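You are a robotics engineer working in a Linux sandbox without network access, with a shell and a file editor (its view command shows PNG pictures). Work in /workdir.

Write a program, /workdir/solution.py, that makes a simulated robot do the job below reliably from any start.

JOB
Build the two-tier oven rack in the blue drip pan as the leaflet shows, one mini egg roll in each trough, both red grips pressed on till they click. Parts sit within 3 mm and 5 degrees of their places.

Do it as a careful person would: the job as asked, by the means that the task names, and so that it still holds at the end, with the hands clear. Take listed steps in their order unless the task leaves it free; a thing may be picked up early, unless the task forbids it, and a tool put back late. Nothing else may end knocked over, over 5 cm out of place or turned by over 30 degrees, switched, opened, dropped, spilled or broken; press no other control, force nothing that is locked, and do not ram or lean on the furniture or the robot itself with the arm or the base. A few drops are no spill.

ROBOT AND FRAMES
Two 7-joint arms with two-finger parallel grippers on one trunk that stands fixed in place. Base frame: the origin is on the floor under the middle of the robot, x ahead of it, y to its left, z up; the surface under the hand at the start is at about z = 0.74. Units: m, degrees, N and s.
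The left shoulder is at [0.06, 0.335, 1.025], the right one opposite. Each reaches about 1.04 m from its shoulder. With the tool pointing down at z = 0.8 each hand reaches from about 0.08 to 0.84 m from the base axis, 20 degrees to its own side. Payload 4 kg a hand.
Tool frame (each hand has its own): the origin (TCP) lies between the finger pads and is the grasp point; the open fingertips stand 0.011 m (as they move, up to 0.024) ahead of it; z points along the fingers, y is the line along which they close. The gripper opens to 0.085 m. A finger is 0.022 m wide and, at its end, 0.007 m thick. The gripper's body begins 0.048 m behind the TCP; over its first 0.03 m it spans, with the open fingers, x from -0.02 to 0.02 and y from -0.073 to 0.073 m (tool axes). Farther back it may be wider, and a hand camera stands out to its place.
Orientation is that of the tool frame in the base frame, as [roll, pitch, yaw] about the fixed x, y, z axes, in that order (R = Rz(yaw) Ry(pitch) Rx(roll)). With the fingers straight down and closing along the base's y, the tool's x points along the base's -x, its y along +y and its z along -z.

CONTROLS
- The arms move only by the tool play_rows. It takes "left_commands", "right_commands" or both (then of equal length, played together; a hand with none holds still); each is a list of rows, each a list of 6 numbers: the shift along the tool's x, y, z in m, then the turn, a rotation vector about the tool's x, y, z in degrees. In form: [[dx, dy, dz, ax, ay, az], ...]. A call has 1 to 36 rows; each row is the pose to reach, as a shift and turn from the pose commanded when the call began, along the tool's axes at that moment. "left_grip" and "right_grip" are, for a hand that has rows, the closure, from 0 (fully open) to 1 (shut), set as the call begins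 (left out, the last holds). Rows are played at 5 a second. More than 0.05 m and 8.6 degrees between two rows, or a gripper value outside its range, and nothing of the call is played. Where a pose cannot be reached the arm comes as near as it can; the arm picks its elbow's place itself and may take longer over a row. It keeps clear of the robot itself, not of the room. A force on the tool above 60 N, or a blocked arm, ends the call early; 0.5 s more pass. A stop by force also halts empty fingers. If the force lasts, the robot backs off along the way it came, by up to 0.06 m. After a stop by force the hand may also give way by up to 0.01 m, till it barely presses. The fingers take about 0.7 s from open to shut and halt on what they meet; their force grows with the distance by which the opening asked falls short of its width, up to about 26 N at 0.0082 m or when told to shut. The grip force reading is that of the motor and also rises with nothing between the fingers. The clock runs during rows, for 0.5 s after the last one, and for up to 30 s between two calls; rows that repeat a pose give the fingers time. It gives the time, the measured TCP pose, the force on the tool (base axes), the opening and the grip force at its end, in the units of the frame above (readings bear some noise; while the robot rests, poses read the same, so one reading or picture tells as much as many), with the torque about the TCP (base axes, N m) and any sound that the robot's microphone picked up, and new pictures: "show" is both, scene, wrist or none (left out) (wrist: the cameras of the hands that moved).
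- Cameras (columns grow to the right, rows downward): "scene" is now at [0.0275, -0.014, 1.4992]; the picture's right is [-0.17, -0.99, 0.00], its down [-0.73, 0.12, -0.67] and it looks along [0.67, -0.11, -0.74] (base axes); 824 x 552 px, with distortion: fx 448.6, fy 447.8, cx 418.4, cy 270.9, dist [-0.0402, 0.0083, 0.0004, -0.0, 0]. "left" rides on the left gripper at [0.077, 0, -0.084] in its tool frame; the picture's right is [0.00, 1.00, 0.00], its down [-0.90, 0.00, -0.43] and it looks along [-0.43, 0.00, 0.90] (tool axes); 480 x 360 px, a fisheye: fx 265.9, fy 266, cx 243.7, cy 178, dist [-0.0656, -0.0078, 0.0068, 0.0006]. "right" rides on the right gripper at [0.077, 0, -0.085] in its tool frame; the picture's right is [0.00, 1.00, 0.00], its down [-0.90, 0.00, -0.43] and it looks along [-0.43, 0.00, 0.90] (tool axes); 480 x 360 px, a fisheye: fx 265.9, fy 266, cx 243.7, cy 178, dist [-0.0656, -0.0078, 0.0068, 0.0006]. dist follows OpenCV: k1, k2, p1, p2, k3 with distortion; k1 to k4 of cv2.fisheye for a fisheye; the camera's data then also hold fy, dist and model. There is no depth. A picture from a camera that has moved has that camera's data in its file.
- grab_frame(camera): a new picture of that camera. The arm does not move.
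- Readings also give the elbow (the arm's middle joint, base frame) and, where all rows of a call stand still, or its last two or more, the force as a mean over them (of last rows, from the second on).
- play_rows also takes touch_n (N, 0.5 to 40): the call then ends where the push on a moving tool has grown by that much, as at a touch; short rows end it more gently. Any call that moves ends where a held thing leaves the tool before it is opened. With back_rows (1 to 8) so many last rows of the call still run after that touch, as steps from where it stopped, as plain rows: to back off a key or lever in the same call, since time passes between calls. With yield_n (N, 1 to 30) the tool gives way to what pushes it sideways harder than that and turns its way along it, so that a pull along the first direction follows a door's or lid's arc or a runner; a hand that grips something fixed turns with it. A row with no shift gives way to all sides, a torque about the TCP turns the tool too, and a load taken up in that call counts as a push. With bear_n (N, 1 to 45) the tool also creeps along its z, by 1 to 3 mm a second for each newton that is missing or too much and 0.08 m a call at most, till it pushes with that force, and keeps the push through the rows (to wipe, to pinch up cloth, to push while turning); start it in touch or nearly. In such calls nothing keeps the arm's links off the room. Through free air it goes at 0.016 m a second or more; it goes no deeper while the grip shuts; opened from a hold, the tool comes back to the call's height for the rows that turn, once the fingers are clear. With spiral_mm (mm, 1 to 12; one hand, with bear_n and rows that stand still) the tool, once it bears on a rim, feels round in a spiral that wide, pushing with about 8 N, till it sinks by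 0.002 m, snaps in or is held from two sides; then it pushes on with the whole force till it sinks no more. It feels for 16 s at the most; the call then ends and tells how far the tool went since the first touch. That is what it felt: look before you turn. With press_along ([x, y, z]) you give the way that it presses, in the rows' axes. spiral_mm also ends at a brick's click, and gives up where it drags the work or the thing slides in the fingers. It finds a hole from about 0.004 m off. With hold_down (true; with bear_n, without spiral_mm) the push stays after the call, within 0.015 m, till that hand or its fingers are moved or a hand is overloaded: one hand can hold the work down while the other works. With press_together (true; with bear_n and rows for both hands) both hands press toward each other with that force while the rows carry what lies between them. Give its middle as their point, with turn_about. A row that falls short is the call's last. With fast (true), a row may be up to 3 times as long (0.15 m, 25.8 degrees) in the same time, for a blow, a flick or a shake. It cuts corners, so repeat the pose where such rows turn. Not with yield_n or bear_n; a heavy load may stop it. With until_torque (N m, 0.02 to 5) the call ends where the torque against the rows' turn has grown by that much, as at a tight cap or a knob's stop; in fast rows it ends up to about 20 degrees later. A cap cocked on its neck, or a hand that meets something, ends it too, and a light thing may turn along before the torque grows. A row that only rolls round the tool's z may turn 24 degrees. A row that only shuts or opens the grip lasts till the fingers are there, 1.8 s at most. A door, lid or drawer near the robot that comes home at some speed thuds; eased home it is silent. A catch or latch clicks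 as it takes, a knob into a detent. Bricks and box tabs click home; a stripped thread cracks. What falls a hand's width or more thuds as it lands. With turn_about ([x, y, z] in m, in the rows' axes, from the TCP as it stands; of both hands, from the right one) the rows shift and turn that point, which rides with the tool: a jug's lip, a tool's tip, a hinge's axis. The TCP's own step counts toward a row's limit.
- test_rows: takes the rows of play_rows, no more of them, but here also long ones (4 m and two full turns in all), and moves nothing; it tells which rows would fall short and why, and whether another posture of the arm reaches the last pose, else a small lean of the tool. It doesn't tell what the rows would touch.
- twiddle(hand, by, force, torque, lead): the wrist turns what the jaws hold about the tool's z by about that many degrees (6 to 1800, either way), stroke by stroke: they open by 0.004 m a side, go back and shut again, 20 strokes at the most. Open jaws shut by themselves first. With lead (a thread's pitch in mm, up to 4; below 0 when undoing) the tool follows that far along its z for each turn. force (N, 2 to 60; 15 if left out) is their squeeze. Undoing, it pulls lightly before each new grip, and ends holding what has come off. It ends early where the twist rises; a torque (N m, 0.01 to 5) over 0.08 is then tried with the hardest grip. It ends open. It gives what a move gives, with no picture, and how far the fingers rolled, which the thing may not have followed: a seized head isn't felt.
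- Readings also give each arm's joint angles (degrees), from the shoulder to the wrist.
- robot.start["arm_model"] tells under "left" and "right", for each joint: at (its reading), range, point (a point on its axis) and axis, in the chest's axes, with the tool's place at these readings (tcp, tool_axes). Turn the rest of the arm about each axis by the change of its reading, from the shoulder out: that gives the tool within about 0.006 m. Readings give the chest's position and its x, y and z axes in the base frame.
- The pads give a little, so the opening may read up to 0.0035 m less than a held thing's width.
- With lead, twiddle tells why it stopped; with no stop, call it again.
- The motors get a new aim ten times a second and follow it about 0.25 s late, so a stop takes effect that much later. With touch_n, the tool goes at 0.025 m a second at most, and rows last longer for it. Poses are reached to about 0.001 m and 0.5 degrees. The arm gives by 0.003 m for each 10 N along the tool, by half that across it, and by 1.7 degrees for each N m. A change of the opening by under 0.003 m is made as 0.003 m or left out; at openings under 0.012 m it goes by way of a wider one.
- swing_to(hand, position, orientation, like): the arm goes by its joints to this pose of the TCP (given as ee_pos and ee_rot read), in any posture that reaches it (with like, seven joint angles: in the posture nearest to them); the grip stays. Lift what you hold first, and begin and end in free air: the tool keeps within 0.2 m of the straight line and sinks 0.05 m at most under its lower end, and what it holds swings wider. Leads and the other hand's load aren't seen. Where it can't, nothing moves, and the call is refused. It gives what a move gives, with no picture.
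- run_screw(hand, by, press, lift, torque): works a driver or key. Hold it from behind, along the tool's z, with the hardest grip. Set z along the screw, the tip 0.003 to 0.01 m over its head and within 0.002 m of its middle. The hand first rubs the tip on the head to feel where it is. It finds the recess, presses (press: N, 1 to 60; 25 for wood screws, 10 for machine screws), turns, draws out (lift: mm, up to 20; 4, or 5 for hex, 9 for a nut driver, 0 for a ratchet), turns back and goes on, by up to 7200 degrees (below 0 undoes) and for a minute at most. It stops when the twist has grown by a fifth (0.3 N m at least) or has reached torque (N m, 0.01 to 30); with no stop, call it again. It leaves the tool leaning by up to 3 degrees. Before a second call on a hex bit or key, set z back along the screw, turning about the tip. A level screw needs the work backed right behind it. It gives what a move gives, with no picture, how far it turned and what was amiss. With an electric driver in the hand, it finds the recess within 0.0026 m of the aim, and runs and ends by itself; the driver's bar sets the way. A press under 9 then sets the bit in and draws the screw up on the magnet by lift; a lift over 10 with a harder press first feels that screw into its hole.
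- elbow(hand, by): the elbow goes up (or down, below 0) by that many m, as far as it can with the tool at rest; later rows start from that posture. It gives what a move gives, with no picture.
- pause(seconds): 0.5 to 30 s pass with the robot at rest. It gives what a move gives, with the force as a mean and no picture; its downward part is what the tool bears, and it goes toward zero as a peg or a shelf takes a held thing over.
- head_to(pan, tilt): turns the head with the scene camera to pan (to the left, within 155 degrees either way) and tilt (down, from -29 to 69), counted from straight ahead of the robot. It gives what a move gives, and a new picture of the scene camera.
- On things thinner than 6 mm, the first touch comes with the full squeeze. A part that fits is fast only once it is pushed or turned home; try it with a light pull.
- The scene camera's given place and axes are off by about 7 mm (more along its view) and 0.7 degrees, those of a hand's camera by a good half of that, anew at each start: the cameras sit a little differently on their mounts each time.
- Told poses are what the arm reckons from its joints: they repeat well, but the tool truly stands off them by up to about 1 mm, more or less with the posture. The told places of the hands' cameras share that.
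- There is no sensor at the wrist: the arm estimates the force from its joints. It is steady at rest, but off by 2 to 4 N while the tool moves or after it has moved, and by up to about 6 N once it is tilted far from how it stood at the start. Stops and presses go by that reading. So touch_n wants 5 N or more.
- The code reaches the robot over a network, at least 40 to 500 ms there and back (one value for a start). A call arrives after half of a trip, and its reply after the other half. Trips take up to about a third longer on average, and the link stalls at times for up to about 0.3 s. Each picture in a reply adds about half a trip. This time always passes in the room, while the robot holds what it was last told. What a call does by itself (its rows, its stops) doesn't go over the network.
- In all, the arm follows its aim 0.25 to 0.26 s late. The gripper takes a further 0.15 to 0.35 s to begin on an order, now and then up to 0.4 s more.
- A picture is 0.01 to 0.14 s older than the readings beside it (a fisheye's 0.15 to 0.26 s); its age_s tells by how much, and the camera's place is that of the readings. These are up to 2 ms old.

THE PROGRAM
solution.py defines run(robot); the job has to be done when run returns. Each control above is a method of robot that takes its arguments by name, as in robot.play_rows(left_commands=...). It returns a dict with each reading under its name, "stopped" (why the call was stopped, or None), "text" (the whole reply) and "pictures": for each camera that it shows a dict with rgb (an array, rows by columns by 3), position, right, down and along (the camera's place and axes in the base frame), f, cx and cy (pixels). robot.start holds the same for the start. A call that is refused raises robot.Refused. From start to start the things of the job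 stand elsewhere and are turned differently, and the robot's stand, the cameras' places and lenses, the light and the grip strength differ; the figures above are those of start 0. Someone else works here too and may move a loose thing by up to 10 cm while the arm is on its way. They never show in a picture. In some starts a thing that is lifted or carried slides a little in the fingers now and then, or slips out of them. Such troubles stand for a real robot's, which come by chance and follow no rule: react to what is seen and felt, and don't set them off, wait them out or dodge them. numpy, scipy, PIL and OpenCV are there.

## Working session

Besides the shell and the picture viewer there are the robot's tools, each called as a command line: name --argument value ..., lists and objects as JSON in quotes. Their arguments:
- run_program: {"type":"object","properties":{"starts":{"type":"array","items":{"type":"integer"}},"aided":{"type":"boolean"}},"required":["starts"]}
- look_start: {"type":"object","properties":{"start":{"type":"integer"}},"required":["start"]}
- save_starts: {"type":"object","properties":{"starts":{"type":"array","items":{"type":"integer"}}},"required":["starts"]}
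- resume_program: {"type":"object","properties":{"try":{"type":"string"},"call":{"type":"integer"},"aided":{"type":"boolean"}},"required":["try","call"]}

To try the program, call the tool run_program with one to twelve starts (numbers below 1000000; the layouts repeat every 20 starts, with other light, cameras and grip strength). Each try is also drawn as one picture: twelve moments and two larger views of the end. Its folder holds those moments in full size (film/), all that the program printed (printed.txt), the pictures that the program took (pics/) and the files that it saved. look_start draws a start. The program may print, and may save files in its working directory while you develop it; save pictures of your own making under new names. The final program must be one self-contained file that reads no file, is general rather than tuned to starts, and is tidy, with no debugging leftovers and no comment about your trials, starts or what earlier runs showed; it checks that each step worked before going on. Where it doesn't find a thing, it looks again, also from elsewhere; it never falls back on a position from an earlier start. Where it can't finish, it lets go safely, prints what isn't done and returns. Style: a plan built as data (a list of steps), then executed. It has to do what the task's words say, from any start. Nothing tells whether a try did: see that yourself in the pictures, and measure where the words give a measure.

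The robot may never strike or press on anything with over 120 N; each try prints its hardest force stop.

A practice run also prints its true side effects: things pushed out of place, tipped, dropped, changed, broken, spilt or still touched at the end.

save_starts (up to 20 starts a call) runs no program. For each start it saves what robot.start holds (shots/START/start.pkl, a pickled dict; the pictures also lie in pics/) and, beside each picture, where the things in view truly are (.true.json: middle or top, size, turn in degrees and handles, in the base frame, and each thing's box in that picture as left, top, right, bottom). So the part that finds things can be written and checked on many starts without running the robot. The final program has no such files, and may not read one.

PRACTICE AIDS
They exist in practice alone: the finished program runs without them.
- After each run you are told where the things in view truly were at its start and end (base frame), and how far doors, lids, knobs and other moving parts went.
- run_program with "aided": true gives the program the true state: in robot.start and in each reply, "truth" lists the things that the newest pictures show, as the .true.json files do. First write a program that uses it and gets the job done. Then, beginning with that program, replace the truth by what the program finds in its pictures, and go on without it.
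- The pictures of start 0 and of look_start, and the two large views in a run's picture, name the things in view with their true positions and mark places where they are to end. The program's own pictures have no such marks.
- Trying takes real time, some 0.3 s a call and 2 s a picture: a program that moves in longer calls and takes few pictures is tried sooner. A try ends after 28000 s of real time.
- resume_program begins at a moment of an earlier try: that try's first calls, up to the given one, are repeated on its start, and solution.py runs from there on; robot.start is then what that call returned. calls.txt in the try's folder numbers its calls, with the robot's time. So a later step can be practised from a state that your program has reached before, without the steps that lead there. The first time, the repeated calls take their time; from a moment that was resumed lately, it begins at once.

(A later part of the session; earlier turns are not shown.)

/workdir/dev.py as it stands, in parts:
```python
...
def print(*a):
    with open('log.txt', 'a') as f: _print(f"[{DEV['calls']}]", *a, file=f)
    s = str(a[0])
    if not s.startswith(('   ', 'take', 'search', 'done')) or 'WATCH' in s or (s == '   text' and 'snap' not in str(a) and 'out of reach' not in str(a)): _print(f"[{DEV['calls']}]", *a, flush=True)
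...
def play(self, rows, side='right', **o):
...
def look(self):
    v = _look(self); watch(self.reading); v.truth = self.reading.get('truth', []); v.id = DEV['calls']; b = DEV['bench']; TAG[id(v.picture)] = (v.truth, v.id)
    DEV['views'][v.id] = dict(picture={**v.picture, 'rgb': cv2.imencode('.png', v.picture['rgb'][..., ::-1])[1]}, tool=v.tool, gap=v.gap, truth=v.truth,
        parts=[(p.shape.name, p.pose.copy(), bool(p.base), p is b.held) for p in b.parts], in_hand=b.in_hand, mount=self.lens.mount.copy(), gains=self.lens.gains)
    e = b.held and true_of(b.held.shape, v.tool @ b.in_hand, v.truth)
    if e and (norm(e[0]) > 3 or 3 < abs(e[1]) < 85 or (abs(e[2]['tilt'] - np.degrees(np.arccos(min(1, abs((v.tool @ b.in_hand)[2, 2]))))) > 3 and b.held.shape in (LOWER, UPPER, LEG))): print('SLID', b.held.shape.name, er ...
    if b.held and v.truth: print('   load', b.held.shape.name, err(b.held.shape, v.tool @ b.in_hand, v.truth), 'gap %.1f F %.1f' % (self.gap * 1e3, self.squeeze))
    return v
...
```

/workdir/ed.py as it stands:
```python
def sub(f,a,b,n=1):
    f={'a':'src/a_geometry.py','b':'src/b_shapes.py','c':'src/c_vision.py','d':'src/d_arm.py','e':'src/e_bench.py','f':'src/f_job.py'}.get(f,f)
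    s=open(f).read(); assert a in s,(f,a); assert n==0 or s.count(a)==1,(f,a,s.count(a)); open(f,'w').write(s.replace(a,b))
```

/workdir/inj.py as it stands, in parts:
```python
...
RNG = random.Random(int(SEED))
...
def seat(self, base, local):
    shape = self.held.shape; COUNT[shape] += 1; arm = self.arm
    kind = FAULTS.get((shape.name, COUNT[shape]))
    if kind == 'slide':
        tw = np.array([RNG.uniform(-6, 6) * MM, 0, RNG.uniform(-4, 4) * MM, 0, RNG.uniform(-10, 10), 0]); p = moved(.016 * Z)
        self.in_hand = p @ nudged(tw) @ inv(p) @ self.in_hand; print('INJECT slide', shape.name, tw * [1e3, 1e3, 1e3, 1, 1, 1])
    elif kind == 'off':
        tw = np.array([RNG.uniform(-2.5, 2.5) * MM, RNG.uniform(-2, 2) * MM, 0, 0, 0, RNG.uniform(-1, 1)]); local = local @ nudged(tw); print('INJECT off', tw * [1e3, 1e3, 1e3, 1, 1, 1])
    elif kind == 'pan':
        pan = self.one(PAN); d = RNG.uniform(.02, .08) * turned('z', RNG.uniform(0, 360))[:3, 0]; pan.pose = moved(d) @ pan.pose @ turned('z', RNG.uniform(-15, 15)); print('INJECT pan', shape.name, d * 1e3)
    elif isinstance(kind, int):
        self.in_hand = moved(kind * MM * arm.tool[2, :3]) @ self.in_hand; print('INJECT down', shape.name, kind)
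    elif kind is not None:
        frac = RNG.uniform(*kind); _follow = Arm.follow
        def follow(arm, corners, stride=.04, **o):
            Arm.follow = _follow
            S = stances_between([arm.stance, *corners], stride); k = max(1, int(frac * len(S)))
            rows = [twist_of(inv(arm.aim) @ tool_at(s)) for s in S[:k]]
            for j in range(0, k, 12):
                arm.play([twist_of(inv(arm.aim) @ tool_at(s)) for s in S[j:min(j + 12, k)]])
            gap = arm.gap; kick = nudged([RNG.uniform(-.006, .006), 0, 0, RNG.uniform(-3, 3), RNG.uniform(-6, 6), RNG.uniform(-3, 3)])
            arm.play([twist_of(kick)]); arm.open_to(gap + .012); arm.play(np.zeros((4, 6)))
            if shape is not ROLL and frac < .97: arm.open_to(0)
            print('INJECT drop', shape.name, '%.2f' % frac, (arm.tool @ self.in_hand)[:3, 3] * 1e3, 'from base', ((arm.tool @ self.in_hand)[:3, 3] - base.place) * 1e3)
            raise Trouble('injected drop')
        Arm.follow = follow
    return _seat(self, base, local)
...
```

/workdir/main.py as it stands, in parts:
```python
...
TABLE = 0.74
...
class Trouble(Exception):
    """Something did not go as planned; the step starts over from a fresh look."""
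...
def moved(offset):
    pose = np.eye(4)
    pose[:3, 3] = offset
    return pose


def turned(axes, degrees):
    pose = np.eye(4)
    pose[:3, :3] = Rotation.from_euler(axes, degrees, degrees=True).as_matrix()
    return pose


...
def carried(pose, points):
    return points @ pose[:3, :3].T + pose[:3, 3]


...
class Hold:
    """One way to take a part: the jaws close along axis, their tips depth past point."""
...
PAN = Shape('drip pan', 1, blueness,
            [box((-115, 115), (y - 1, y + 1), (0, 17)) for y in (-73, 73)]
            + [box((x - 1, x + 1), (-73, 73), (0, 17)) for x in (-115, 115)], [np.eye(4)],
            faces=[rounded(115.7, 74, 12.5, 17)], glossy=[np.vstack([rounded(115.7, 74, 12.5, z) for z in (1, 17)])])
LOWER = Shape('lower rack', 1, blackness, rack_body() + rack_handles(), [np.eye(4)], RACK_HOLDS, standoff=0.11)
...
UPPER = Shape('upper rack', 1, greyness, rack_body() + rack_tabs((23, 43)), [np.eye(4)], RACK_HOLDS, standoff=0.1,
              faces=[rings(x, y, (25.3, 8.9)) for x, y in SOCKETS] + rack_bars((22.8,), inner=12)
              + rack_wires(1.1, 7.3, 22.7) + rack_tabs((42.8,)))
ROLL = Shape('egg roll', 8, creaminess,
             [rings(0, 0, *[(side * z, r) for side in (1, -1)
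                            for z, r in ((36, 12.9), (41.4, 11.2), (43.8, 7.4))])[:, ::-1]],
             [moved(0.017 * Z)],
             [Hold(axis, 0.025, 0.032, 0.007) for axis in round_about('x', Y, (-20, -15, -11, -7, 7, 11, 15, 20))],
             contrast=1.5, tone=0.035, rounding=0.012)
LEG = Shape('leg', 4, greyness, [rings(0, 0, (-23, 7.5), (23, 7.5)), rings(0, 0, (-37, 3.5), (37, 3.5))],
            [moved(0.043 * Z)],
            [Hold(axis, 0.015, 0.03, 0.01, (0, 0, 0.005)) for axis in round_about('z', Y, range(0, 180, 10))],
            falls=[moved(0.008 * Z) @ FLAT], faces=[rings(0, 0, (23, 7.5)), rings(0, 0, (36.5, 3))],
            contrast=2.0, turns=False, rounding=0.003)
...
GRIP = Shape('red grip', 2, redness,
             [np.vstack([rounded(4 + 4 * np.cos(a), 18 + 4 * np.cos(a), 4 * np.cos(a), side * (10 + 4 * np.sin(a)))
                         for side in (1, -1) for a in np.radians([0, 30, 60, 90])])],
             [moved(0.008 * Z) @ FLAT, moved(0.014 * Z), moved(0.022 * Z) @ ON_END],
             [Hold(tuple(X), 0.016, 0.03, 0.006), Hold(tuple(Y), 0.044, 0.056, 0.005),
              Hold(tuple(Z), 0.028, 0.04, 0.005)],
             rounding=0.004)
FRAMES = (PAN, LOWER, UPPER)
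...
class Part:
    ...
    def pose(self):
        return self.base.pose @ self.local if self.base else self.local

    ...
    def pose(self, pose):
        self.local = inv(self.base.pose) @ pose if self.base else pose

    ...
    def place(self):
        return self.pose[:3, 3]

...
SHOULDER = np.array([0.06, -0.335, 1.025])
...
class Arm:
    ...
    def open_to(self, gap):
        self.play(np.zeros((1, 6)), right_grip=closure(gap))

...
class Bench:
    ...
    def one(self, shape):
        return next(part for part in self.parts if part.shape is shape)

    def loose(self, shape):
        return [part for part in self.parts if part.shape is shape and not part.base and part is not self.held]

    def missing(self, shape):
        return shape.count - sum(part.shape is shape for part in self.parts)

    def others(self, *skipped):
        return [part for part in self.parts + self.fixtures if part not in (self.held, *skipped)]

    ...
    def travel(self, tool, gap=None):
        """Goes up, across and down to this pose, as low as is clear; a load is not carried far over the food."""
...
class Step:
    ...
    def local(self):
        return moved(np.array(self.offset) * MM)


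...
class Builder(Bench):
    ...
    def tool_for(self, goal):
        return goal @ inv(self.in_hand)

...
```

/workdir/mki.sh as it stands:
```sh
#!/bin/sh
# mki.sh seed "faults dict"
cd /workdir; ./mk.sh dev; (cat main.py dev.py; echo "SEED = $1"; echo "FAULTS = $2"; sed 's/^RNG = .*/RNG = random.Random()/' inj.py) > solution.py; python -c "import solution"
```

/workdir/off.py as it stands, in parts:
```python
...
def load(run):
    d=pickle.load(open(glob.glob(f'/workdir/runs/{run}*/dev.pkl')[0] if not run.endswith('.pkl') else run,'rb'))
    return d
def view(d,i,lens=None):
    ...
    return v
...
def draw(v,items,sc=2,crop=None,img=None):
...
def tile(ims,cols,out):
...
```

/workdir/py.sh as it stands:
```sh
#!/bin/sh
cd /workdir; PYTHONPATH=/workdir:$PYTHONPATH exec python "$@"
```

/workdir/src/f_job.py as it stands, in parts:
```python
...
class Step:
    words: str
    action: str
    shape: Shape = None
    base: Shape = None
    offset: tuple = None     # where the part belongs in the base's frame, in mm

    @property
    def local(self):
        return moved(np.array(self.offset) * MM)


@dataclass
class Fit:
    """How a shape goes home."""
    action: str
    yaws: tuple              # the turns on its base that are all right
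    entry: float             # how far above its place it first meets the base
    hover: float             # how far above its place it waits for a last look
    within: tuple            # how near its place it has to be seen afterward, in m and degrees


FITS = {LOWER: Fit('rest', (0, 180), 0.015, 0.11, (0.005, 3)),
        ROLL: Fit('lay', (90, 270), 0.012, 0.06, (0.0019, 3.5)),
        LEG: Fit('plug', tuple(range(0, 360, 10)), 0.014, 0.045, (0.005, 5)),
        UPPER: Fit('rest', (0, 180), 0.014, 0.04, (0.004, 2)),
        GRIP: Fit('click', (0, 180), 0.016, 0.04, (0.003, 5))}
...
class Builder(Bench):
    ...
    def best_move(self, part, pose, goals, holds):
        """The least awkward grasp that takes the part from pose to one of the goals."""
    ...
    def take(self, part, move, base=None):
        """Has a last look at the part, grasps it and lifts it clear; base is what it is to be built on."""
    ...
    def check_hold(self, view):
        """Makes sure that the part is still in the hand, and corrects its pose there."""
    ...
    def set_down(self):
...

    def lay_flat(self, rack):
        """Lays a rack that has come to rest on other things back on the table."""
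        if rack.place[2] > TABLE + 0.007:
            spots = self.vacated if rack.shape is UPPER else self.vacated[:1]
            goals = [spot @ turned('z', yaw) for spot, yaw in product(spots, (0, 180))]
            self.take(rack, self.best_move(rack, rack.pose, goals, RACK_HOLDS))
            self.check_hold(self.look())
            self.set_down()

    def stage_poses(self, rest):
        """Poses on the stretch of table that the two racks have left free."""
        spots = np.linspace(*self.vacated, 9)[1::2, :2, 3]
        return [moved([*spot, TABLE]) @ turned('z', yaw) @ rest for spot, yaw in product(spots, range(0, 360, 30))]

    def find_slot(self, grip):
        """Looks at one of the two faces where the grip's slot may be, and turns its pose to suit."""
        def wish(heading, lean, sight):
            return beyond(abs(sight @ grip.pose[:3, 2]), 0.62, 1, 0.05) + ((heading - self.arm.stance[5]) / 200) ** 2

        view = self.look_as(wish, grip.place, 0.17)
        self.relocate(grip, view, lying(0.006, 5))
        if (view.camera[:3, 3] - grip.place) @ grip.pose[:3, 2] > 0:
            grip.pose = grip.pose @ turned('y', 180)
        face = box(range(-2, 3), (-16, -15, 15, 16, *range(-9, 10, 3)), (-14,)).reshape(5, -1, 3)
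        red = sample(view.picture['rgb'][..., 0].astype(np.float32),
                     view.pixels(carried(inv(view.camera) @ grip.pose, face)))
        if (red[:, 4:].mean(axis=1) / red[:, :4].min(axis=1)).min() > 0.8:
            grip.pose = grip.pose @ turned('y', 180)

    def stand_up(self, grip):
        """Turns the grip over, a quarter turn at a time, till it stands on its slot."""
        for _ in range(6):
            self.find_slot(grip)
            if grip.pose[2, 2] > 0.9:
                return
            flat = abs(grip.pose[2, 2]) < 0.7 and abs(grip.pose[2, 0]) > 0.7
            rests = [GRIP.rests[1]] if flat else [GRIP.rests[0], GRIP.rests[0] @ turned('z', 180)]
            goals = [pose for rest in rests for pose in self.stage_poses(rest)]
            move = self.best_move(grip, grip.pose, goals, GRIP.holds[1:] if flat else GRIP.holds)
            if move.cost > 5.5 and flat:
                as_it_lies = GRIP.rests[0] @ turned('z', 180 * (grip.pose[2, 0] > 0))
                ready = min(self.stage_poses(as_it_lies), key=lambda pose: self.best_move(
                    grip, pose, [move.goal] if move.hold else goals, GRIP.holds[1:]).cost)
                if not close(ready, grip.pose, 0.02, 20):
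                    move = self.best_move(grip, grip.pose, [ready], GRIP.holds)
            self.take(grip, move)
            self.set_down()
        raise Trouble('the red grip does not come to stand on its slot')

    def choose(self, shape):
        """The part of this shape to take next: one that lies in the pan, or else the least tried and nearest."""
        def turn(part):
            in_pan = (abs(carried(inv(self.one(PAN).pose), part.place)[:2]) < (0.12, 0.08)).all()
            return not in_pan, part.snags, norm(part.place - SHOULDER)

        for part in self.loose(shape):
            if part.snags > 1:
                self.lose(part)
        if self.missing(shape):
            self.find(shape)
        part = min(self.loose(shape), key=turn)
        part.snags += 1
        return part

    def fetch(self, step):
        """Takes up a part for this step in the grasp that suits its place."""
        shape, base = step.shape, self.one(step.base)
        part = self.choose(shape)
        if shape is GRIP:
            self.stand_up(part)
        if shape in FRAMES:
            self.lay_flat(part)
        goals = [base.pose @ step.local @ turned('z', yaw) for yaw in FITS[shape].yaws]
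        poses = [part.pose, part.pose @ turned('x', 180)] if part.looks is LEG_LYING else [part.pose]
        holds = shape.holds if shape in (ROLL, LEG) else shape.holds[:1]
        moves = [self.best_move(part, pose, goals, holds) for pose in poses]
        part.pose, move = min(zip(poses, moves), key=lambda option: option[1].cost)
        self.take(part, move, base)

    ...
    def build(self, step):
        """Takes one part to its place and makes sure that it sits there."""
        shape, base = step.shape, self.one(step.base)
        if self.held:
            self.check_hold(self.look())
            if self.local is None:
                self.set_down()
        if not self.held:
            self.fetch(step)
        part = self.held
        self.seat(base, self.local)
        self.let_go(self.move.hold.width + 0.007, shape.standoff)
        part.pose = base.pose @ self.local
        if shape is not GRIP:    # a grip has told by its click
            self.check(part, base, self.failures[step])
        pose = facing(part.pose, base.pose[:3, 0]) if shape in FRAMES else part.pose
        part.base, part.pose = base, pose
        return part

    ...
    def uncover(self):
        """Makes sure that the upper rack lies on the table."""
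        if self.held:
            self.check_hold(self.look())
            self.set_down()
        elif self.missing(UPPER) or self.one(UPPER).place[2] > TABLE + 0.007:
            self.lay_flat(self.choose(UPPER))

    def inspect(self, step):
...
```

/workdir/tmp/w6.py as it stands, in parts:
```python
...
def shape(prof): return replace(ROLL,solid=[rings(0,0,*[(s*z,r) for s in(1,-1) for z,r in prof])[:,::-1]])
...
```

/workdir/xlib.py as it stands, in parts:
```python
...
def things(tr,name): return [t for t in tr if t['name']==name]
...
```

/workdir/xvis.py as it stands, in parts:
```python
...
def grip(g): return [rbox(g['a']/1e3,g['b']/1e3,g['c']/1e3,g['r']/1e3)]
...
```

run_program --starts '[47,48,50,53]' --aided true

```text
start 47: the program ran to its end; ended at 926 s after 431 calls; force stops 0; side effects: none; picture: runs/049_start47/film.png
truly, at the start (base frame, m): blue drip pan middle [0.601, -0.116, 0.749], turned -91.0 degrees; black lower rack middle [0.454, -0.416, 0.763], turned 100.0 degrees; silver upper rack middle [0.646, -0.366, 0.762], turned -96.0 degrees; rack leg middle [0.417, -0.069, 0.783], turned -75.0 degrees; rack leg middle [0.427, -0.108, 0.783], turned -75.0 degrees; rack leg middle [0.438, -0.146, 0.783], turned -75.0 degrees; rack leg middle [0.449, -0.185, 0.783], turned -75.0 degrees; mini egg roll middle [0.497, 0.267, 0.757], turned -7.0 degrees; mini egg roll middle [0.491, 0.215, 0.757], turned -7.0 degrees; mini egg roll middle [0.485, 0.163, 0.757], turned -7.0 degrees; mini egg roll middle [0.479, 0.112, 0.757], turned -7.0 degrees; mini egg roll middle [0.617, 0.253, 0.757], turned -7.0 degrees; mini egg roll middle [0.611, 0.201, 0.757], turned -7.0 degrees; mini egg roll middle [0.604,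 0.149, 0.757], turned -7.0 degrees; mini egg roll middle [0.598, 0.098, 0.757], turned -7.0 degrees; red grip middle [0.428, 0.005, 0.748], turned -159.0 degrees
truly, at the end (base frame, m): blue drip pan middle [0.601, -0.116, 0.749], turned -91.0 degrees; black lower rack middle [0.601, -0.116, 0.767], turned 90.0 degrees; silver upper rack middle [0.601, -0.117, 0.838], turned -91.0 degrees; rack leg middle [0.542, -0.216, 0.793], turned -75.0 degrees; rack leg middle [0.544, -0.016, 0.793], turned -76.0 degrees; rack leg middle [0.66, -0.017, 0.793], turned -75.0 degrees; rack leg middle [0.659, -0.217, 0.793], turned -75.0 degrees; mini egg roll middle [0.6, -0.183, 0.841], turned 179.0 degrees; mini egg roll middle [0.601, -0.182, 0.769], turned 180.0 degrees; mini egg roll middle [0.601, -0.094, 0.769], turned 0.0 degrees; mini egg roll middle [0.601, -0.05, 0.769], turned 0.0 degrees; mini egg roll middle [0.601, -0.139, 0.841], turned -1.0 degrees; mini egg roll middle [0.602, -0.095, 0.841], turned -1.0 degrees; mini egg roll middle [0.603, -0.051, 0.841], turned -1.0 degrees; mini egg roll middle [0.601, -0.138, 0.769], turned 0.0 degrees; red grip middle [0.6, -0.217, 0.858], turned -90.0 degrees
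[260] INJECT drop red grip 0.86 [567.74 -17.27 898.85] from base [-33.93  99.29  82.85]
[260] red grip on to the tab at -100 mm: injected drop
[261] red grip on to the tab at -100 mm: the red grip has slipped out of the hand
[327] INJECT drop red grip 0.97 [ 601.65 -215.66  896.35] from base [  0.83 -98.28  80.35]
[327] red grip on to the tab at 100 mm: injected drop
[328] red grip on to the tab at 100 mm: the red grip has slipped out of the hand
[430] VERDICT ok lower rack 0.0/0.0/1 egg roll 0.8/1.3/1 leg 1.4/1.8/0 upper rack 1.0/1.0/0 red grip 0.7/1.3/1
[430] cpu 67 views 127

start 48: the program ran to its end; ended at 862 s after 324 calls; force stops 0; side effects: none; picture: runs/049_start48/film.png
truly, at the start (base frame, m): blue drip pan middle [0.645, -0.128, 0.749], turned -85.0 degrees; black lower rack middle [0.447, -0.421, 0.763], turned -83.0 degrees; silver upper rack middle [0.643, -0.406, 0.762], turned -81.0 degrees; rack leg middle [0.476, -0.012, 0.783], turned -88.0 degrees; rack leg middle [0.477, -0.052, 0.783], turned -88.0 degrees; rack leg middle [0.479, -0.092, 0.783], turned -88.0 degrees; rack leg middle [0.48, -0.132, 0.783], turned -88.0 degrees; mini egg roll middle [0.466, 0.241, 0.757], turned 15.0 degrees; mini egg roll middle [0.479, 0.191, 0.757], turned 15.0 degrees; mini egg roll middle [0.493, 0.141, 0.757], turned 15.0 degrees; mini egg roll middle [0.507, 0.091, 0.757], turned 15.0 degrees; mini egg roll middle [0.581, 0.273, 0.757], turned 15.0 degrees; mini egg roll middle [0.595, 0.223, 0.757], turned 15.0 degrees; mini egg roll middle [0.609, 0.173, 0.757], turned 15.0 degrees; mini egg roll middle [0.622, 0.122, 0.757], turned 15.0 degrees; red grip middle [0.4, -0.026, 0.748], turned -61.0 degrees
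truly, at the end (base frame, m): blue drip pan middle [0.645, -0.128, 0.749], turned -85.0 degrees; black lower rack middle [0.645, -0.128, 0.767], turned -85.0 degrees; silver upper rack middle [0.646, -0.128, 0.838], turned -85.0 degrees; rack leg middle [0.596, -0.233, 0.793], turned -93.0 degrees; rack leg middle [0.579, -0.033, 0.793], turned -93.0 degrees; rack leg middle [0.695, -0.024, 0.793], turned -93.0 degrees; rack leg middle [0.712, -0.223, 0.793], turned -93.0 degrees; mini egg roll middle [0.652, -0.194, 0.769], turned 5.0 degrees; mini egg roll middle [0.646, -0.151, 0.769], turned 5.0 degrees; mini egg roll middle [0.643, -0.107, 0.769], turned 5.0 degrees; mini egg roll middle [0.64, -0.063, 0.769], turned 5.0 degrees; mini egg roll middle [0.581, 0.273, 0.757], turned 15.0 degrees; mini egg roll middle [0.595, 0.223, 0.757], turned 15.0 degrees; mini egg roll middle [0.609, 0.173, 0.757], turned 15.0 degrees; mini egg roll middle [0.622, 0.122, 0.757], turned 15.0 degrees; red grip middle [0.4, -0.026, 0.748], turned -61.0 degrees
[249] INJECT drop red grip 0.92 [641.94 -28.99 898.35] from base [-3.37 99.18 82.35]
[249] red grip on to the tab at -100 mm: injected drop
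[250] red grip on to the tab at -100 mm: the red grip has slipped out of the hand
[272] red grip on to the tab at -100 mm: the red grip cannot be reached
[274] red grip on to the tab at -100 mm: the red grip cannot be reached
[296] red grip on to the tab at -100 mm: the red grip cannot be reached
[298] red grip on to the tab at -100 mm: the red grip cannot be reached
[320] red grip on to the tab at -100 mm: the red grip cannot be reached
[322] red grip on to the tab at -100 mm: the red grip cannot be reached
[323] not done: red grip on to the tab at -100 mm; red grip on to the tab at 100 mm; egg roll into the upper trough at -66 mm; egg roll into the upper trough at 66 mm; egg roll into the upper trough at -22 mm; egg roll into the upper trough at 22 mm; check the upper tier
[323] VERDICT CHECK lower rack 0.0/0.0/0 egg roll 72.0/72.0/0 leg 1.2/1.2/0 upper rack 1.0/1.0/0
[323] cpu 117 views 107

start 50: the program ran to its end; ended at 988 s after 410 calls; force stops 0; side effects: none; picture: runs/049_start50/film.png
truly, at the start (base frame, m): blue drip pan middle [0.588, -0.281, 0.749], turned -98.0 degrees; black lower rack middle [0.424, -0.541, 0.763], turned 85.0 degrees; silver upper rack middle [0.689, -0.563, 0.762], turned -180.0 degrees; rack leg middle [0.425, -0.209, 0.783], turned -83.0 degrees; rack leg middle [0.429, -0.249, 0.783], turned -83.0 degrees; rack leg middle [0.434, -0.289, 0.783], turned -83.0 degrees; rack leg middle [0.438, -0.329, 0.783], turned -83.0 degrees; mini egg roll middle [0.449, 0.148, 0.757], turned -12.0 degrees; mini egg roll middle [0.438, 0.097, 0.757], turned -12.0 degrees; mini egg roll middle [0.426, 0.046, 0.757], turned -12.0 degrees; mini egg roll middle [0.415, -0.005, 0.757], turned -12.0 degrees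; mini egg roll middle [0.566, 0.122, 0.757], turned -12.0 degrees; mini egg roll middle [0.555, 0.071, 0.757], turned -12.0 degrees; mini egg roll middle [0.544, 0.02, 0.757], turned -12.0 degrees; mini egg roll middle [0.533, -0.03, 0.757], turned -12.0 degrees; red grip middle [0.375, -0.391, 0.748], turned 88.0 degrees
truly, at the end (base frame, m): blue drip pan middle [0.588, -0.281, 0.749], turned -98.0 degrees; black lower rack middle [0.588, -0.281, 0.767], turned 82.0 degrees; silver upper rack middle [0.588, -0.281, 0.838], turned -97.0 degrees; rack leg middle [0.518, -0.373, 0.793], turned -81.0 degrees; rack leg middle [0.544, -0.174, 0.793], turned -81.0 degrees; rack leg middle [0.633, -0.387, 0.793], turned -80.0 degrees; rack leg middle [0.659, -0.189, 0.793], turned -81.0 degrees; mini egg roll middle [0.449, 0.148, 0.757], turned -12.0 degrees; mini egg roll middle [0.579, -0.346, 0.769], turned -8.0 degrees; mini egg roll middle [0.591, -0.259, 0.769], turned -8.0 degrees; mini egg roll middle [0.597, -0.215, 0.769], turned -8.0 degrees; mini egg roll middle [0.566, 0.122, 0.757], turned -12.0 degrees; mini egg roll middle [0.555, 0.071, 0.757], turned -12.0 degrees; mini egg roll middle [0.544, 0.02, 0.757], turned -12.0 degrees; mini egg roll middle [0.586, -0.302, 0.769], turned -8.0 degrees; red grip middle [0.601, -0.181, 0.858], turned -97.0 degrees
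[253] INJECT drop red grip 0.87 [ 568.24 -182.67  897.94] from base [-20.35  97.76  81.94]
[253] red grip on to the tab at -100 mm: injected drop
[254] red grip on to the tab at -100 mm: the red grip has slipped out of the hand
[331] INJECT drop red grip 0.85 [ 577.53 -381.14  898.21] from base [ -10.54 -100.59   82.21]
[331] red grip on to the tab at 100 mm: injected drop
[332] red grip on to the tab at 100 mm: the red grip has slipped out of the hand
[362] red grip on to the tab at 100 mm: the red grip cannot be reached
[364] red grip on to the tab at 100 mm: the red grip cannot be reached
[384] red grip on to the tab at 100 mm: the red grip cannot be reached
[386] red grip on to the tab at 100 mm: the red grip cannot be reached
[406] red grip on to the tab at 100 mm: the red grip cannot be reached
[408] red grip on to the tab at 100 mm: the red grip cannot be reached
[409] not done: red grip on to the tab at 100 mm; egg roll into the upper trough at -66 mm; egg roll into the upper trough at 66 mm; egg roll into the upper trough at -22 mm; egg roll into the upper trough at 22 mm; check the upper tier
[409] VERDICT CHECK lower rack 0.0/0.0/0 egg roll 72.0/72.0/1 leg 1.8/1.8/0 upper rack 0.0/0.0/1 red grip 1.1/1.3/1
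[409] cpu 96 views 139

start 53: the program ran to its end; ended at 989 s after 386 calls; force stops 0; side effects: none; picture: runs/049_start53/film.png
truly, at the start (base frame, m): blue drip pan middle [0.555, -0.107, 0.749], turned -87.0 degrees; black lower rack middle [0.449, -0.435, 0.763], turned -82.0 degrees; silver upper rack middle [0.659, -0.392, 0.762], turned -114.0 degrees; rack leg middle [0.415, -0.051, 0.783], turned -89.0 degrees; rack leg middle [0.415, -0.091, 0.783], turned -89.0 degrees; rack leg middle [0.416, -0.131, 0.783], turned -89.0 degrees; rack leg middle [0.417, -0.171, 0.783], turned -89.0 degrees; mini egg roll middle [0.45, 0.283, 0.757], turned -15.0 degrees; mini egg roll middle [0.437, 0.233, 0.757], turned -15.0 degrees; mini egg roll middle [0.423, 0.183, 0.757], turned -15.0 degrees; mini egg roll middle [0.41, 0.133, 0.757], turned -15.0 degrees; mini egg roll middle [0.566, 0.252, 0.757], turned -15.0 degrees; mini egg roll middle [0.553, 0.202, 0.757], turned -15.0 degrees; mini egg roll middle [0.539, 0.152, 0.757], turned -15.0 degrees; mini egg roll middle [0.526, 0.102, 0.757], turned -15.0 degrees; red grip middle [0.43, -0.255, 0.748], turned -67.0 degrees
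truly, at the end (base frame, m): blue drip pan middle [0.555, -0.107, 0.749], turned -87.0 degrees; black lower rack middle [0.555, -0.108, 0.767], turned -87.0 degrees; silver upper rack middle [0.555, -0.108, 0.838], turned -87.0 degrees; rack leg middle [0.501, -0.21, 0.793], turned -86.0 degrees; rack leg middle [0.492, -0.011, 0.793], turned -87.0 degrees; rack leg middle [0.608, -0.005, 0.793], turned -86.0 degrees; rack leg middle [0.617, -0.205, 0.793], turned -86.0 degrees; mini egg roll middle [0.45, 0.283, 0.757], turned -15.0 degrees; mini egg roll middle [0.558, -0.174, 0.769], turned -177.0 degrees; mini egg roll middle [0.554, -0.086, 0.769], turned 3.0 degrees; mini egg roll middle [0.552, -0.042, 0.769], turned 3.0 degrees; mini egg roll middle [0.566, 0.252, 0.757], turned -15.0 degrees; mini egg roll middle [0.553, 0.202, 0.757], turned -15.0 degrees; mini egg roll middle [0.539, 0.152, 0.757], turned -15.0 degrees; mini egg roll middle [0.556, -0.13, 0.769], turned 3.0 degrees; red grip middle [0.43, -0.255, 0.748], turned -67.0 degrees
[318] INJECT drop red grip 0.85 [522.31  -9.22 899.14] from base [-32.59  99.15  83.14]
[318] red grip on to the tab at -100 mm: injected drop
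[319] red grip on to the tab at -100 mm: the red grip has slipped out of the hand
[338] red grip on to the tab at -100 mm: the red grip cannot be reached
[340] red grip on to the tab at -100 mm: the red grip cannot be reached
[360] red grip on to the tab at -100 mm: the red grip cannot be reached
[362] red grip on to the tab at -100 mm: the red grip cannot be reached
[382] red grip on to the tab at -100 mm: the red grip cannot be reached
[384] red grip on to the tab at -100 mm: the red grip cannot be reached
[385] not done: red grip on to the tab at -100 mm; red grip on to the tab at 100 mm; egg roll into the upper trough at -66 mm; egg roll into the upper trough at 66 mm; egg roll into the upper trough at -22 mm; egg roll into the upper trough at 22 mm; check the upper tier
[385] VERDICT CHECK lower rack 1.0/1.0/0 egg roll 72.0/72.0/0 leg 1.6/1.6/0 upper rack 0.0/1.0/0
[385] cpu 80 views 130
```

```bash
cd /workdir; ./py.sh - <<'E'
from off import *
ims=[]
for r,n in (('049_start48',272),('049_start50',362),('049_start53',338)):
    d=load(r); ids=[i for i in d['views'] if i<=n][-5:]
    for i in (ids[1],ids[2],ids[4]):
        v=view(d,i); P=v.rec['parts']; pan=[q for q in P if q[0]=='drip pan'][0][1]
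        G=[q[1] for q in P if q[0]=='red grip' and not q[2] and norm(q[1][:2,3]-pan[:2,3])<.15]
        ims.append(draw(v,[(GRIP,p,(0,255,0)) for p in G],1))
    for p in G: q=inv(pan)@p; print(r,q[:3,3]*1e3,'axes z-comp',q[2,:3],'x',q[:3,0])
tile(ims,3,'tmp/v.png')
E
```

```text
049_start48 [-11.69  -2.38  48.03] axes z-comp [-0.77 -0.5   0.4 ] x [-0.64  0.01 -0.77]
049_start50 [ 98.64   7.28 123.34] axes z-comp [-0.08  0.53  0.84] x [-1.   -0.   -0.08]
049_start53 [-99.19 -32.9  122.23] axes z-comp [ 0.07 -0.52  0.85] x [-1.   -0.02  0.07]
```

View /workdir/tmp/v.png

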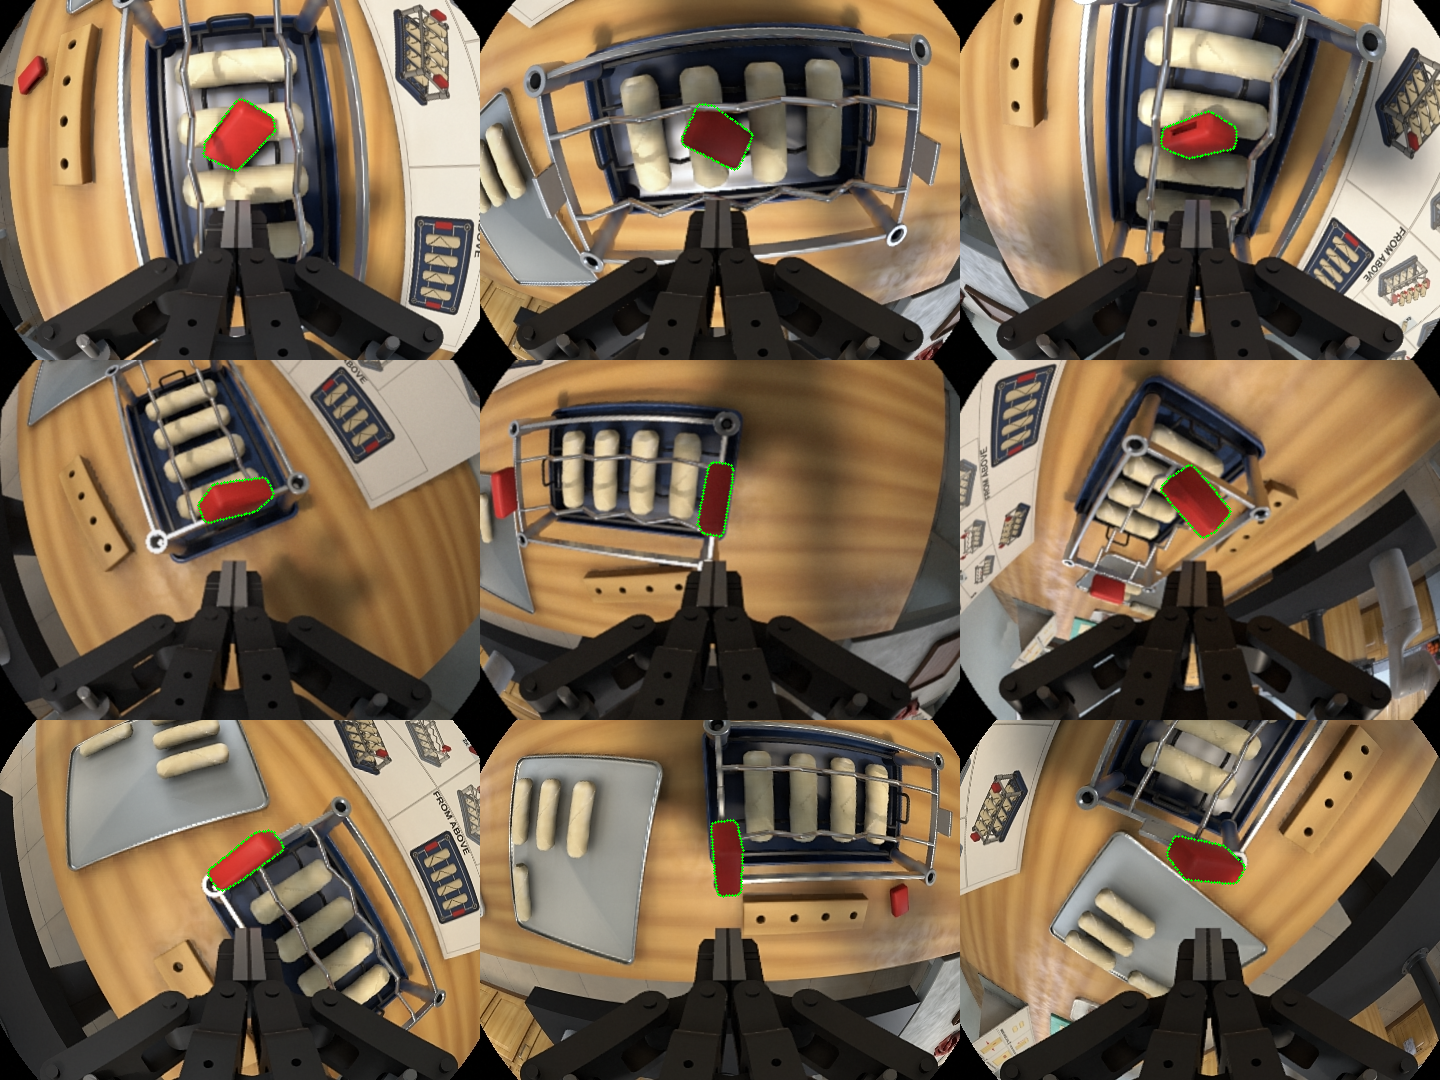

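```bash
cd /workdir; cat > tmp/e4.py <<'E'
from ed import sub
sub('b', '''             [Hold(tuple(X), 0.016, 0.03, 0.006), Hold(tuple(Y), 0.044, 0.056, 0.005),
              Hold(tuple(Z), 0.028, 0.04, 0.005)],''', '''             [Hold(tuple(axis), width, opening, depth, slant=0.7) for axis, width, opening, depth in
              ((X, 0.016, 0.03, 0.006), (Y, 0.044, 0.056, 0.005), (Z, 0.028, 0.04, 0.005))],''')
sub('b', '''    @property
    def bottom(self):''', '''    @property
    def rest(self):
        """The pose, of those that it can have on the table, that is nearest to how it lies."""
        flips = [turned('xz', angles) for angles in product((0, 180), repeat=2)]
        return max((rest @ flip for rest, flip in product(self.shape.rests, flips)),
                   key=lambda rest: rest[2, :3] @ self.pose[2, :3])

    @property
    def perched(self):
        """Whether it has come to rest on other things."""
        return self.place[2] - self.rest[2, 3] > TABLE + 0.007 or self.rest[2, :3] @ self.pose[2, :3] < 0.985

    @property
    def bottom(self):''')
sub('e', '''    def others(self, *skipped):''', '''    def in_pan(self, part):
        return (abs(carried(inv(self.one(PAN).pose), part.place)[:2]) < (0.12, 0.08)).all()

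    def others(self, *skipped):''')
s = open('src/f_job.py').read()
a, b = s.index('    def lay_flat(self, rack):'), s.index('    def stage_poses(')
s = s[:a] + s[b:]
a, b = s.index('    def find_slot('), s.index('    def find_slot(')
s = s[:a] + '''    def lay_out(self, part):
        """Puts a rack or grip that lies on other things back on the table."""
        spots = self.vacated if part.shape is UPPER else self.vacated[:1]
        goals = [spot @ turned('z', yaw) for spot, yaw in product(spots, (0, 180))]
        if part.shape is GRIP:
            goals = self.stage_poses(part.rest)
        self.take(part, self.best_move(part, part.pose, goals, part.shape.holds))
        self.check_hold(self.look())
        self.set_down()

''' + s[b:]
open('src/f_job.py', 'w').write(s)
sub('f', '''            flat = abs(grip.pose[2, 2]) < 0.7 and abs(grip.pose[2, 0]) > 0.7
''', '''            flat = abs(grip.pose[2, 0]) > 0.7
''')
sub('f', '''                as_it_lies = GRIP.rests[0] @ turned('z', 180 * (grip.pose[2, 0] > 0))
                ready = min(self.stage_poses(as_it_lies), key''', '''                ready = min(self.stage_poses(grip.rest), key''')
sub('f', '''        def turn(part):
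            in_pan = (abs(carried(inv(self.one(PAN).pose), part.place)[:2]) < (0.12, 0.08)).all()
            return not in_pan, part.snags, norm(part.place - SHOULDER)

''', '')
sub('f', "part = min(self.loose(shape), key=turn)", "part = min(self.loose(shape), key=lambda part: (not self.in_pan(part), part.snags, norm(part.place - SHOULDER)))")
sub('f', '''        if shape is GRIP:
            self.stand_up(part)
        if shape in FRAMES:
            self.lay_flat(part)
        goals = [base.pose @ step.local @ turned('z', yaw) for yaw in FITS[shape].yaws]
''', '''        if shape is GRIP and self.in_pan(part) and part.place[2] < base.place[2]:
            self.take_back(base)
            raise Trouble('the red grip has fallen between the tiers')
        if shape in (*FRAMES, GRIP) and part.perched:
            self.lay_out(part)
        if shape is GRIP:
            self.stand_up(part)
        yaws = (0,) if any(other.base is part for other in self.parts) else FITS[shape].yaws
        goals = [base.pose @ step.local @ turned('z', yaw) for yaw in yaws]
''')
sub('f', '''    def fetch(self, step):''', '''    def take_back(self, upper):
        """Goes back in the plan to before the upper rack was put on."""
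        self.done = {step: part for step, part in self.done.items() if step.base is not LOWER or step.shape in (ROLL, LEG)}
        upper.base, upper.local = None, upper.pose

    def fetch(self, step):''')
sub('f', '''        """Makes sure that the upper rack lies on the table."""
''', '''        """Makes sure that neither the upper rack nor a grip lies on the lower tier."""
''')
sub('f', '''        elif self.missing(UPPER) or self.one(UPPER).place[2] > TABLE + 0.007:
            self.lay_flat(self.choose(UPPER))
''', '''        if (self.missing(UPPER) or self.one(UPPER).perched) and (upper := self.choose(UPPER)).perched:
            self.lay_out(upper)
        if (self.missing(GRIP) or any(map(self.in_pan, self.loose(GRIP)))) and self.in_pan(grip := self.choose(GRIP)):
            self.lay_out(grip)
''')
sub('f', "part.base, part.pose = base, pose", "part.base, part.pose, part.snags = base, pose, 0")
E
./py.sh tmp/e4.py; ./mki.sh 1 "{}"; grep -n "INJECT" runs/049_start{48,50,53}/log.txt | cut -c1-100; for s in 48 50 53; do wc -l runs/049_start$s/calls.txt; done
```

```text
runs/049_start48/log.txt:223:[249] INJECT drop red grip 0.92 [641.94 -28.99 898.35] from base [-3.37
runs/049_start50/log.txt:228:[253] INJECT drop red grip 0.87 [ 568.24 -182.67  897.94] from base [-2
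runs/049_start50/log.txt:268:[331] INJECT drop red grip 0.85 [ 577.53 -381.14  898.21] from base [ -
runs/049_start53/log.txt:256:[318] INJECT drop red grip 0.85 [522.31  -9.22 899.14] from base [-32.5
324 runs/049_start48/calls.txt
410 runs/049_start50/calls.txt
386 runs/049_start53/calls.txt
```

```bash
cd /workdir; ./py.sh - <<'E'
from ed import sub
sub('inj.py', '''    elif kind == 'pan':''', '''    elif kind == 'mid':
        d = [RNG.uniform(-.09, .09), RNG.uniform(-.012, .012), .075]; self.travel(self.tool_for(base.pose @ moved(d) @ local @ moved(-local[:3, 3]))); arm.open_to(.04); arm.play(np.zeros((4, 6))); arm.open_to(0)
        print('INJECT drop at', np.array(d) * 1e3); raise Trouble('injected drop')
    elif kind == 'pan':''')
E
./mki.sh 1 "{('red grip',1):(.84,.88), ('red grip',3):'mid'}"
```

```text
(no output)
```

run_program --starts '[48,50,53]' --aided true

```text
start 48: the program ran to its end; ended at 1219 s after 510 calls; force stops 0; side effects: none; picture: runs/050_start48/film.png
truly, at the start (base frame, m): blue drip pan middle [0.645, -0.128, 0.749], turned -85.0 degrees; black lower rack middle [0.447, -0.421, 0.763], turned -83.0 degrees; silver upper rack middle [0.643, -0.406, 0.762], turned -81.0 degrees; rack leg middle [0.476, -0.012, 0.783], turned -88.0 degrees; rack leg middle [0.477, -0.052, 0.783], turned -88.0 degrees; rack leg middle [0.479, -0.092, 0.783], turned -88.0 degrees; rack leg middle [0.48, -0.132, 0.783], turned -88.0 degrees; mini egg roll middle [0.466, 0.241, 0.757], turned 15.0 degrees; mini egg roll middle [0.479, 0.191, 0.757], turned 15.0 degrees; mini egg roll middle [0.493, 0.141, 0.757], turned 15.0 degrees; mini egg roll middle [0.507, 0.091, 0.757], turned 15.0 degrees; mini egg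 roll middle [0.581, 0.273, 0.757], turned 15.0 degrees; mini egg roll middle [0.595, 0.223, 0.757], turned 15.0 degrees; mini egg roll middle [0.609, 0.173, 0.757], turned 15.0 degrees; mini egg roll middle [0.622, 0.122, 0.757], turned 15.0 degrees; red grip middle [0.4, -0.026, 0.748], turned -61.0 degrees
truly, at the end (base frame, m): blue drip pan middle [0.645, -0.128, 0.749], turned -85.0 degrees; black lower rack middle [0.645, -0.129, 0.767], turned -85.0 degrees; silver upper rack middle [0.645, -0.129, 0.838], turned -85.0 degrees; rack leg middle [0.596, -0.234, 0.793], turned -93.0 degrees; rack leg middle [0.578, -0.034, 0.793], turned -91.0 degrees; rack leg middle [0.694, -0.024, 0.793], turned -94.0 degrees; rack leg middle [0.712, -0.223, 0.793], turned -93.0 degrees; mini egg roll middle [0.651, -0.195, 0.769], turned 5.0 degrees; mini egg roll middle [0.646, -0.151, 0.769], turned 5.0 degrees; mini egg roll middle [0.643, -0.107, 0.769], turned 5.0 degrees; mini egg roll middle [0.638, -0.064, 0.769], turned 5.0 degrees; mini egg roll middle [0.648, -0.152, 0.841], turned 5.0 degrees; mini egg roll middle [0.644, -0.108, 0.841], turned -175.0 degrees; mini egg roll middle [0.652, -0.195, 0.841], turned 5.0 degrees; mini egg roll middle [0.64, -0.064, 0.841], turned 5.0 degrees; red grip middle [0.636, -0.029, 0.858], turned -85.0 degrees
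[259]    text ['heard: thud']
[261] INJECT drop red grip 0.86 [594.25 -29.   897.9 ] from base [-50.71  99.28  81.9 ]
[261] red grip on to the tab at -100 mm: injected drop
[262] red grip on to the tab at -100 mm: the red grip has slipped out of the hand
[352]    text ['heard: thud']
[354] INJECT drop at [-52.12 -10.44  75.  ]
[354] red grip on to the tab at 100 mm: injected drop
[355] red grip on to the tab at 100 mm: the red grip has slipped out of the hand
[441]    WATCH mini egg roll [0.609, 0.136, 0.758] 110.0 43
[441] egg roll into the upper trough at -22 mm: the egg roll has moved
[473] egg roll into the upper trough at -22 mm: the egg roll sits 5.8 mm off its place, or askew
[509] VERDICT ok lower rack 1.0/1.0/0 egg roll 1.5/2.3/0 leg 0.8/1.3/0 upper rack 0.0/1.0/0 red grip 0.5/0.7/0
[509] cpu 78 views 153

start 50: the program ran to its end; ended at 857 s after 365 calls; force stops 0; side effects: none; picture: runs/050_start50/film.png
truly, at the start (base frame, m): blue drip pan middle [0.588, -0.281, 0.749], turned -98.0 degrees; black lower rack middle [0.424, -0.541, 0.763], turned 85.0 degrees; silver upper rack middle [0.689, -0.563, 0.762], turned -180.0 degrees; rack leg middle [0.425, -0.209, 0.783], turned -83.0 degrees; rack leg middle [0.429, -0.249, 0.783], turned -83.0 degrees; rack leg middle [0.434, -0.289, 0.783], turned -83.0 degrees; rack leg middle [0.438, -0.329, 0.783], turned -83.0 degrees; mini egg roll middle [0.449, 0.148, 0.757], turned -12.0 degrees; mini egg roll middle [0.438, 0.097, 0.757], turned -12.0 degrees; mini egg roll middle [0.426, 0.046, 0.757], turned -12.0 degrees; mini egg roll middle [0.415, -0.005, 0.757], turned -12.0 degrees; mini egg roll middle [0.566, 0.122, 0.757], turned -12.0 degrees; mini egg roll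 middle [0.555, 0.071, 0.757], turned -12.0 degrees; mini egg roll middle [0.544, 0.02, 0.757], turned -12.0 degrees; mini egg roll middle [0.533, -0.03, 0.757], turned -12.0 degrees; red grip middle [0.375, -0.391, 0.748], turned 88.0 degrees
truly, at the end (base frame, m): blue drip pan middle [0.588, -0.281, 0.749], turned -98.0 degrees; black lower rack middle [0.588, -0.282, 0.767], turned 82.0 degrees; silver upper rack middle [0.589, -0.282, 0.838], turned -98.0 degrees; rack leg middle [0.518, -0.373, 0.793], turned -83.0 degrees; rack leg middle [0.544, -0.175, 0.793], turned -83.0 degrees; rack leg middle [0.633, -0.389, 0.793], turned -81.0 degrees; rack leg middle [0.659, -0.191, 0.793], turned -78.0 degrees; mini egg roll middle [0.449, 0.148, 0.757], turned -12.0 degrees; mini egg roll middle [0.579, -0.347, 0.769], turned -8.0 degrees; mini egg roll middle [0.592, -0.259, 0.769], turned -8.0 degrees; mini egg roll middle [0.596, -0.216, 0.769], turned -8.0 degrees; mini egg roll middle [0.566, 0.122, 0.757], turned -12.0 degrees; mini egg roll middle [0.555, 0.071, 0.757], turned -12.0 degrees; mini egg roll middle [0.544, 0.02, 0.757], turned -12.0 degrees; mini egg roll middle [0.586, -0.303, 0.769], turned -8.0 degrees; red grip middle [0.567, -0.205, 0.838], turned -127.0 degrees
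[269] INJECT drop red grip 0.86 [ 569.04 -181.59  896.74] from base [-19.32  99.74  80.74]
[269] red grip on to the tab at -100 mm: injected drop
[270] red grip on to the tab at -100 mm: the red grip has slipped out of the hand
[295] red grip on to the tab at -100 mm: the fingers did not close on the red grip
[299] red grip on to the tab at -100 mm: the red grip is not where it was
[323] red grip on to the tab at -100 mm: the fingers did not close on the red grip
[330] red grip on to the tab at -100 mm: the fingers did not close on the red grip
[356] red grip on to the tab at -100 mm: the fingers did not close on the red grip
[363] red grip on to the tab at -100 mm: the fingers did not close on the red grip
[364] not done: red grip on to the tab at -100 mm; red grip on to the tab at 100 mm; egg roll into the upper trough at -66 mm; egg roll into the upper trough at 66 mm; egg roll into the upper trough at -22 mm; egg roll into the upper trough at 22 mm; check the upper tier
[364] VERDICT CHECK lower rack 1.0/1.0/0 egg roll 72.0/72.0/0 leg 1.5/1.7/0 upper rack 1.0/1.4/0
[364] cpu 69 views 122

start 53: the program ran to its end; ended at 1322 s after 541 calls; force stops 0; side effects: none; picture: runs/050_start53/film.png
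truly, at the start (base frame, m): blue drip pan middle [0.555, -0.107, 0.749], turned -87.0 degrees; black lower rack middle [0.449, -0.435, 0.763], turned -82.0 degrees; silver upper rack middle [0.659, -0.392, 0.762], turned -114.0 degrees; rack leg middle [0.415, -0.051, 0.783], turned -89.0 degrees; rack leg middle [0.415, -0.091, 0.783], turned -89.0 degrees; rack leg middle [0.416, -0.131, 0.783], turned -89.0 degrees; rack leg middle [0.417, -0.171, 0.783], turned -89.0 degrees; mini egg roll middle [0.45, 0.283, 0.757], turned -15.0 degrees; mini egg roll middle [0.437, 0.233, 0.757], turned -15.0 degrees; mini egg roll middle [0.423, 0.183, 0.757], turned -15.0 degrees; mini egg roll middle [0.41, 0.133, 0.757], turned -15.0 degrees; mini egg roll middle [0.566, 0.252, 0.757], turned -15.0 degrees; mini egg roll middle [0.553, 0.202, 0.757], turned -15.0 degrees; mini egg roll middle [0.539, 0.152, 0.757], turned -15.0 degrees; mini egg roll middle [0.526, 0.102, 0.757], turned -15.0 degrees; red grip middle [0.43, -0.255, 0.748], turned -67.0 degrees
truly, at the end (base frame, m): blue drip pan middle [0.555, -0.107, 0.749], turned -87.0 degrees; black lower rack middle [0.554, -0.107, 0.767], turned -87.0 degrees; silver upper rack middle [0.555, -0.107, 0.838], turned -88.0 degrees; rack leg middle [0.501, -0.209, 0.793], turned -87.0 degrees; rack leg middle [0.492, -0.01, 0.793], turned -87.0 degrees; rack leg middle [0.608, -0.005, 0.793], turned -87.0 degrees; rack leg middle [0.617, -0.204, 0.793], turned -87.0 degrees; mini egg roll middle [0.555, -0.086, 0.841], turned 2.0 degrees; mini egg roll middle [0.557, -0.173, 0.769], turned -177.0 degrees; mini egg roll middle [0.553, -0.086, 0.769], turned 3.0 degrees; mini egg roll middle [0.552, -0.042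, 0.769], turned 3.0 degrees; mini egg roll middle [0.557, -0.13, 0.841], turned 2.0 degrees; mini egg roll middle [0.558, -0.174, 0.841], turned -178.0 degrees; mini egg roll middle [0.551, -0.042, 0.841], turned 2.0 degrees; mini egg roll middle [0.555, -0.13, 0.769], turned 3.0 degrees; red grip middle [0.559, -0.207, 0.858], turned -88.0 degrees
[334] INJECT drop red grip 0.87 [519.67  -9.47 898.83] from base [-35.3   98.61  82.83]
[334] red grip on to the tab at -100 mm: injected drop
[335] red grip on to the tab at -100 mm: the red grip has slipped out of the hand
[412]    text ['heard: thud']
[414] INJECT drop at [ 84.03 -10.3   75.  ]
[414] red grip on to the tab at 100 mm: injected drop
[415] red grip on to the tab at 100 mm: the red grip has slipped out of the hand
[540] VERDICT ok lower rack 1.0/1.0/0 egg roll 1.9/1.5/1 leg 1.6/1.6/0 upper rack 1.0/0.0/1 red grip 0.5/1.2/1
[540] cpu 78 views 161
```

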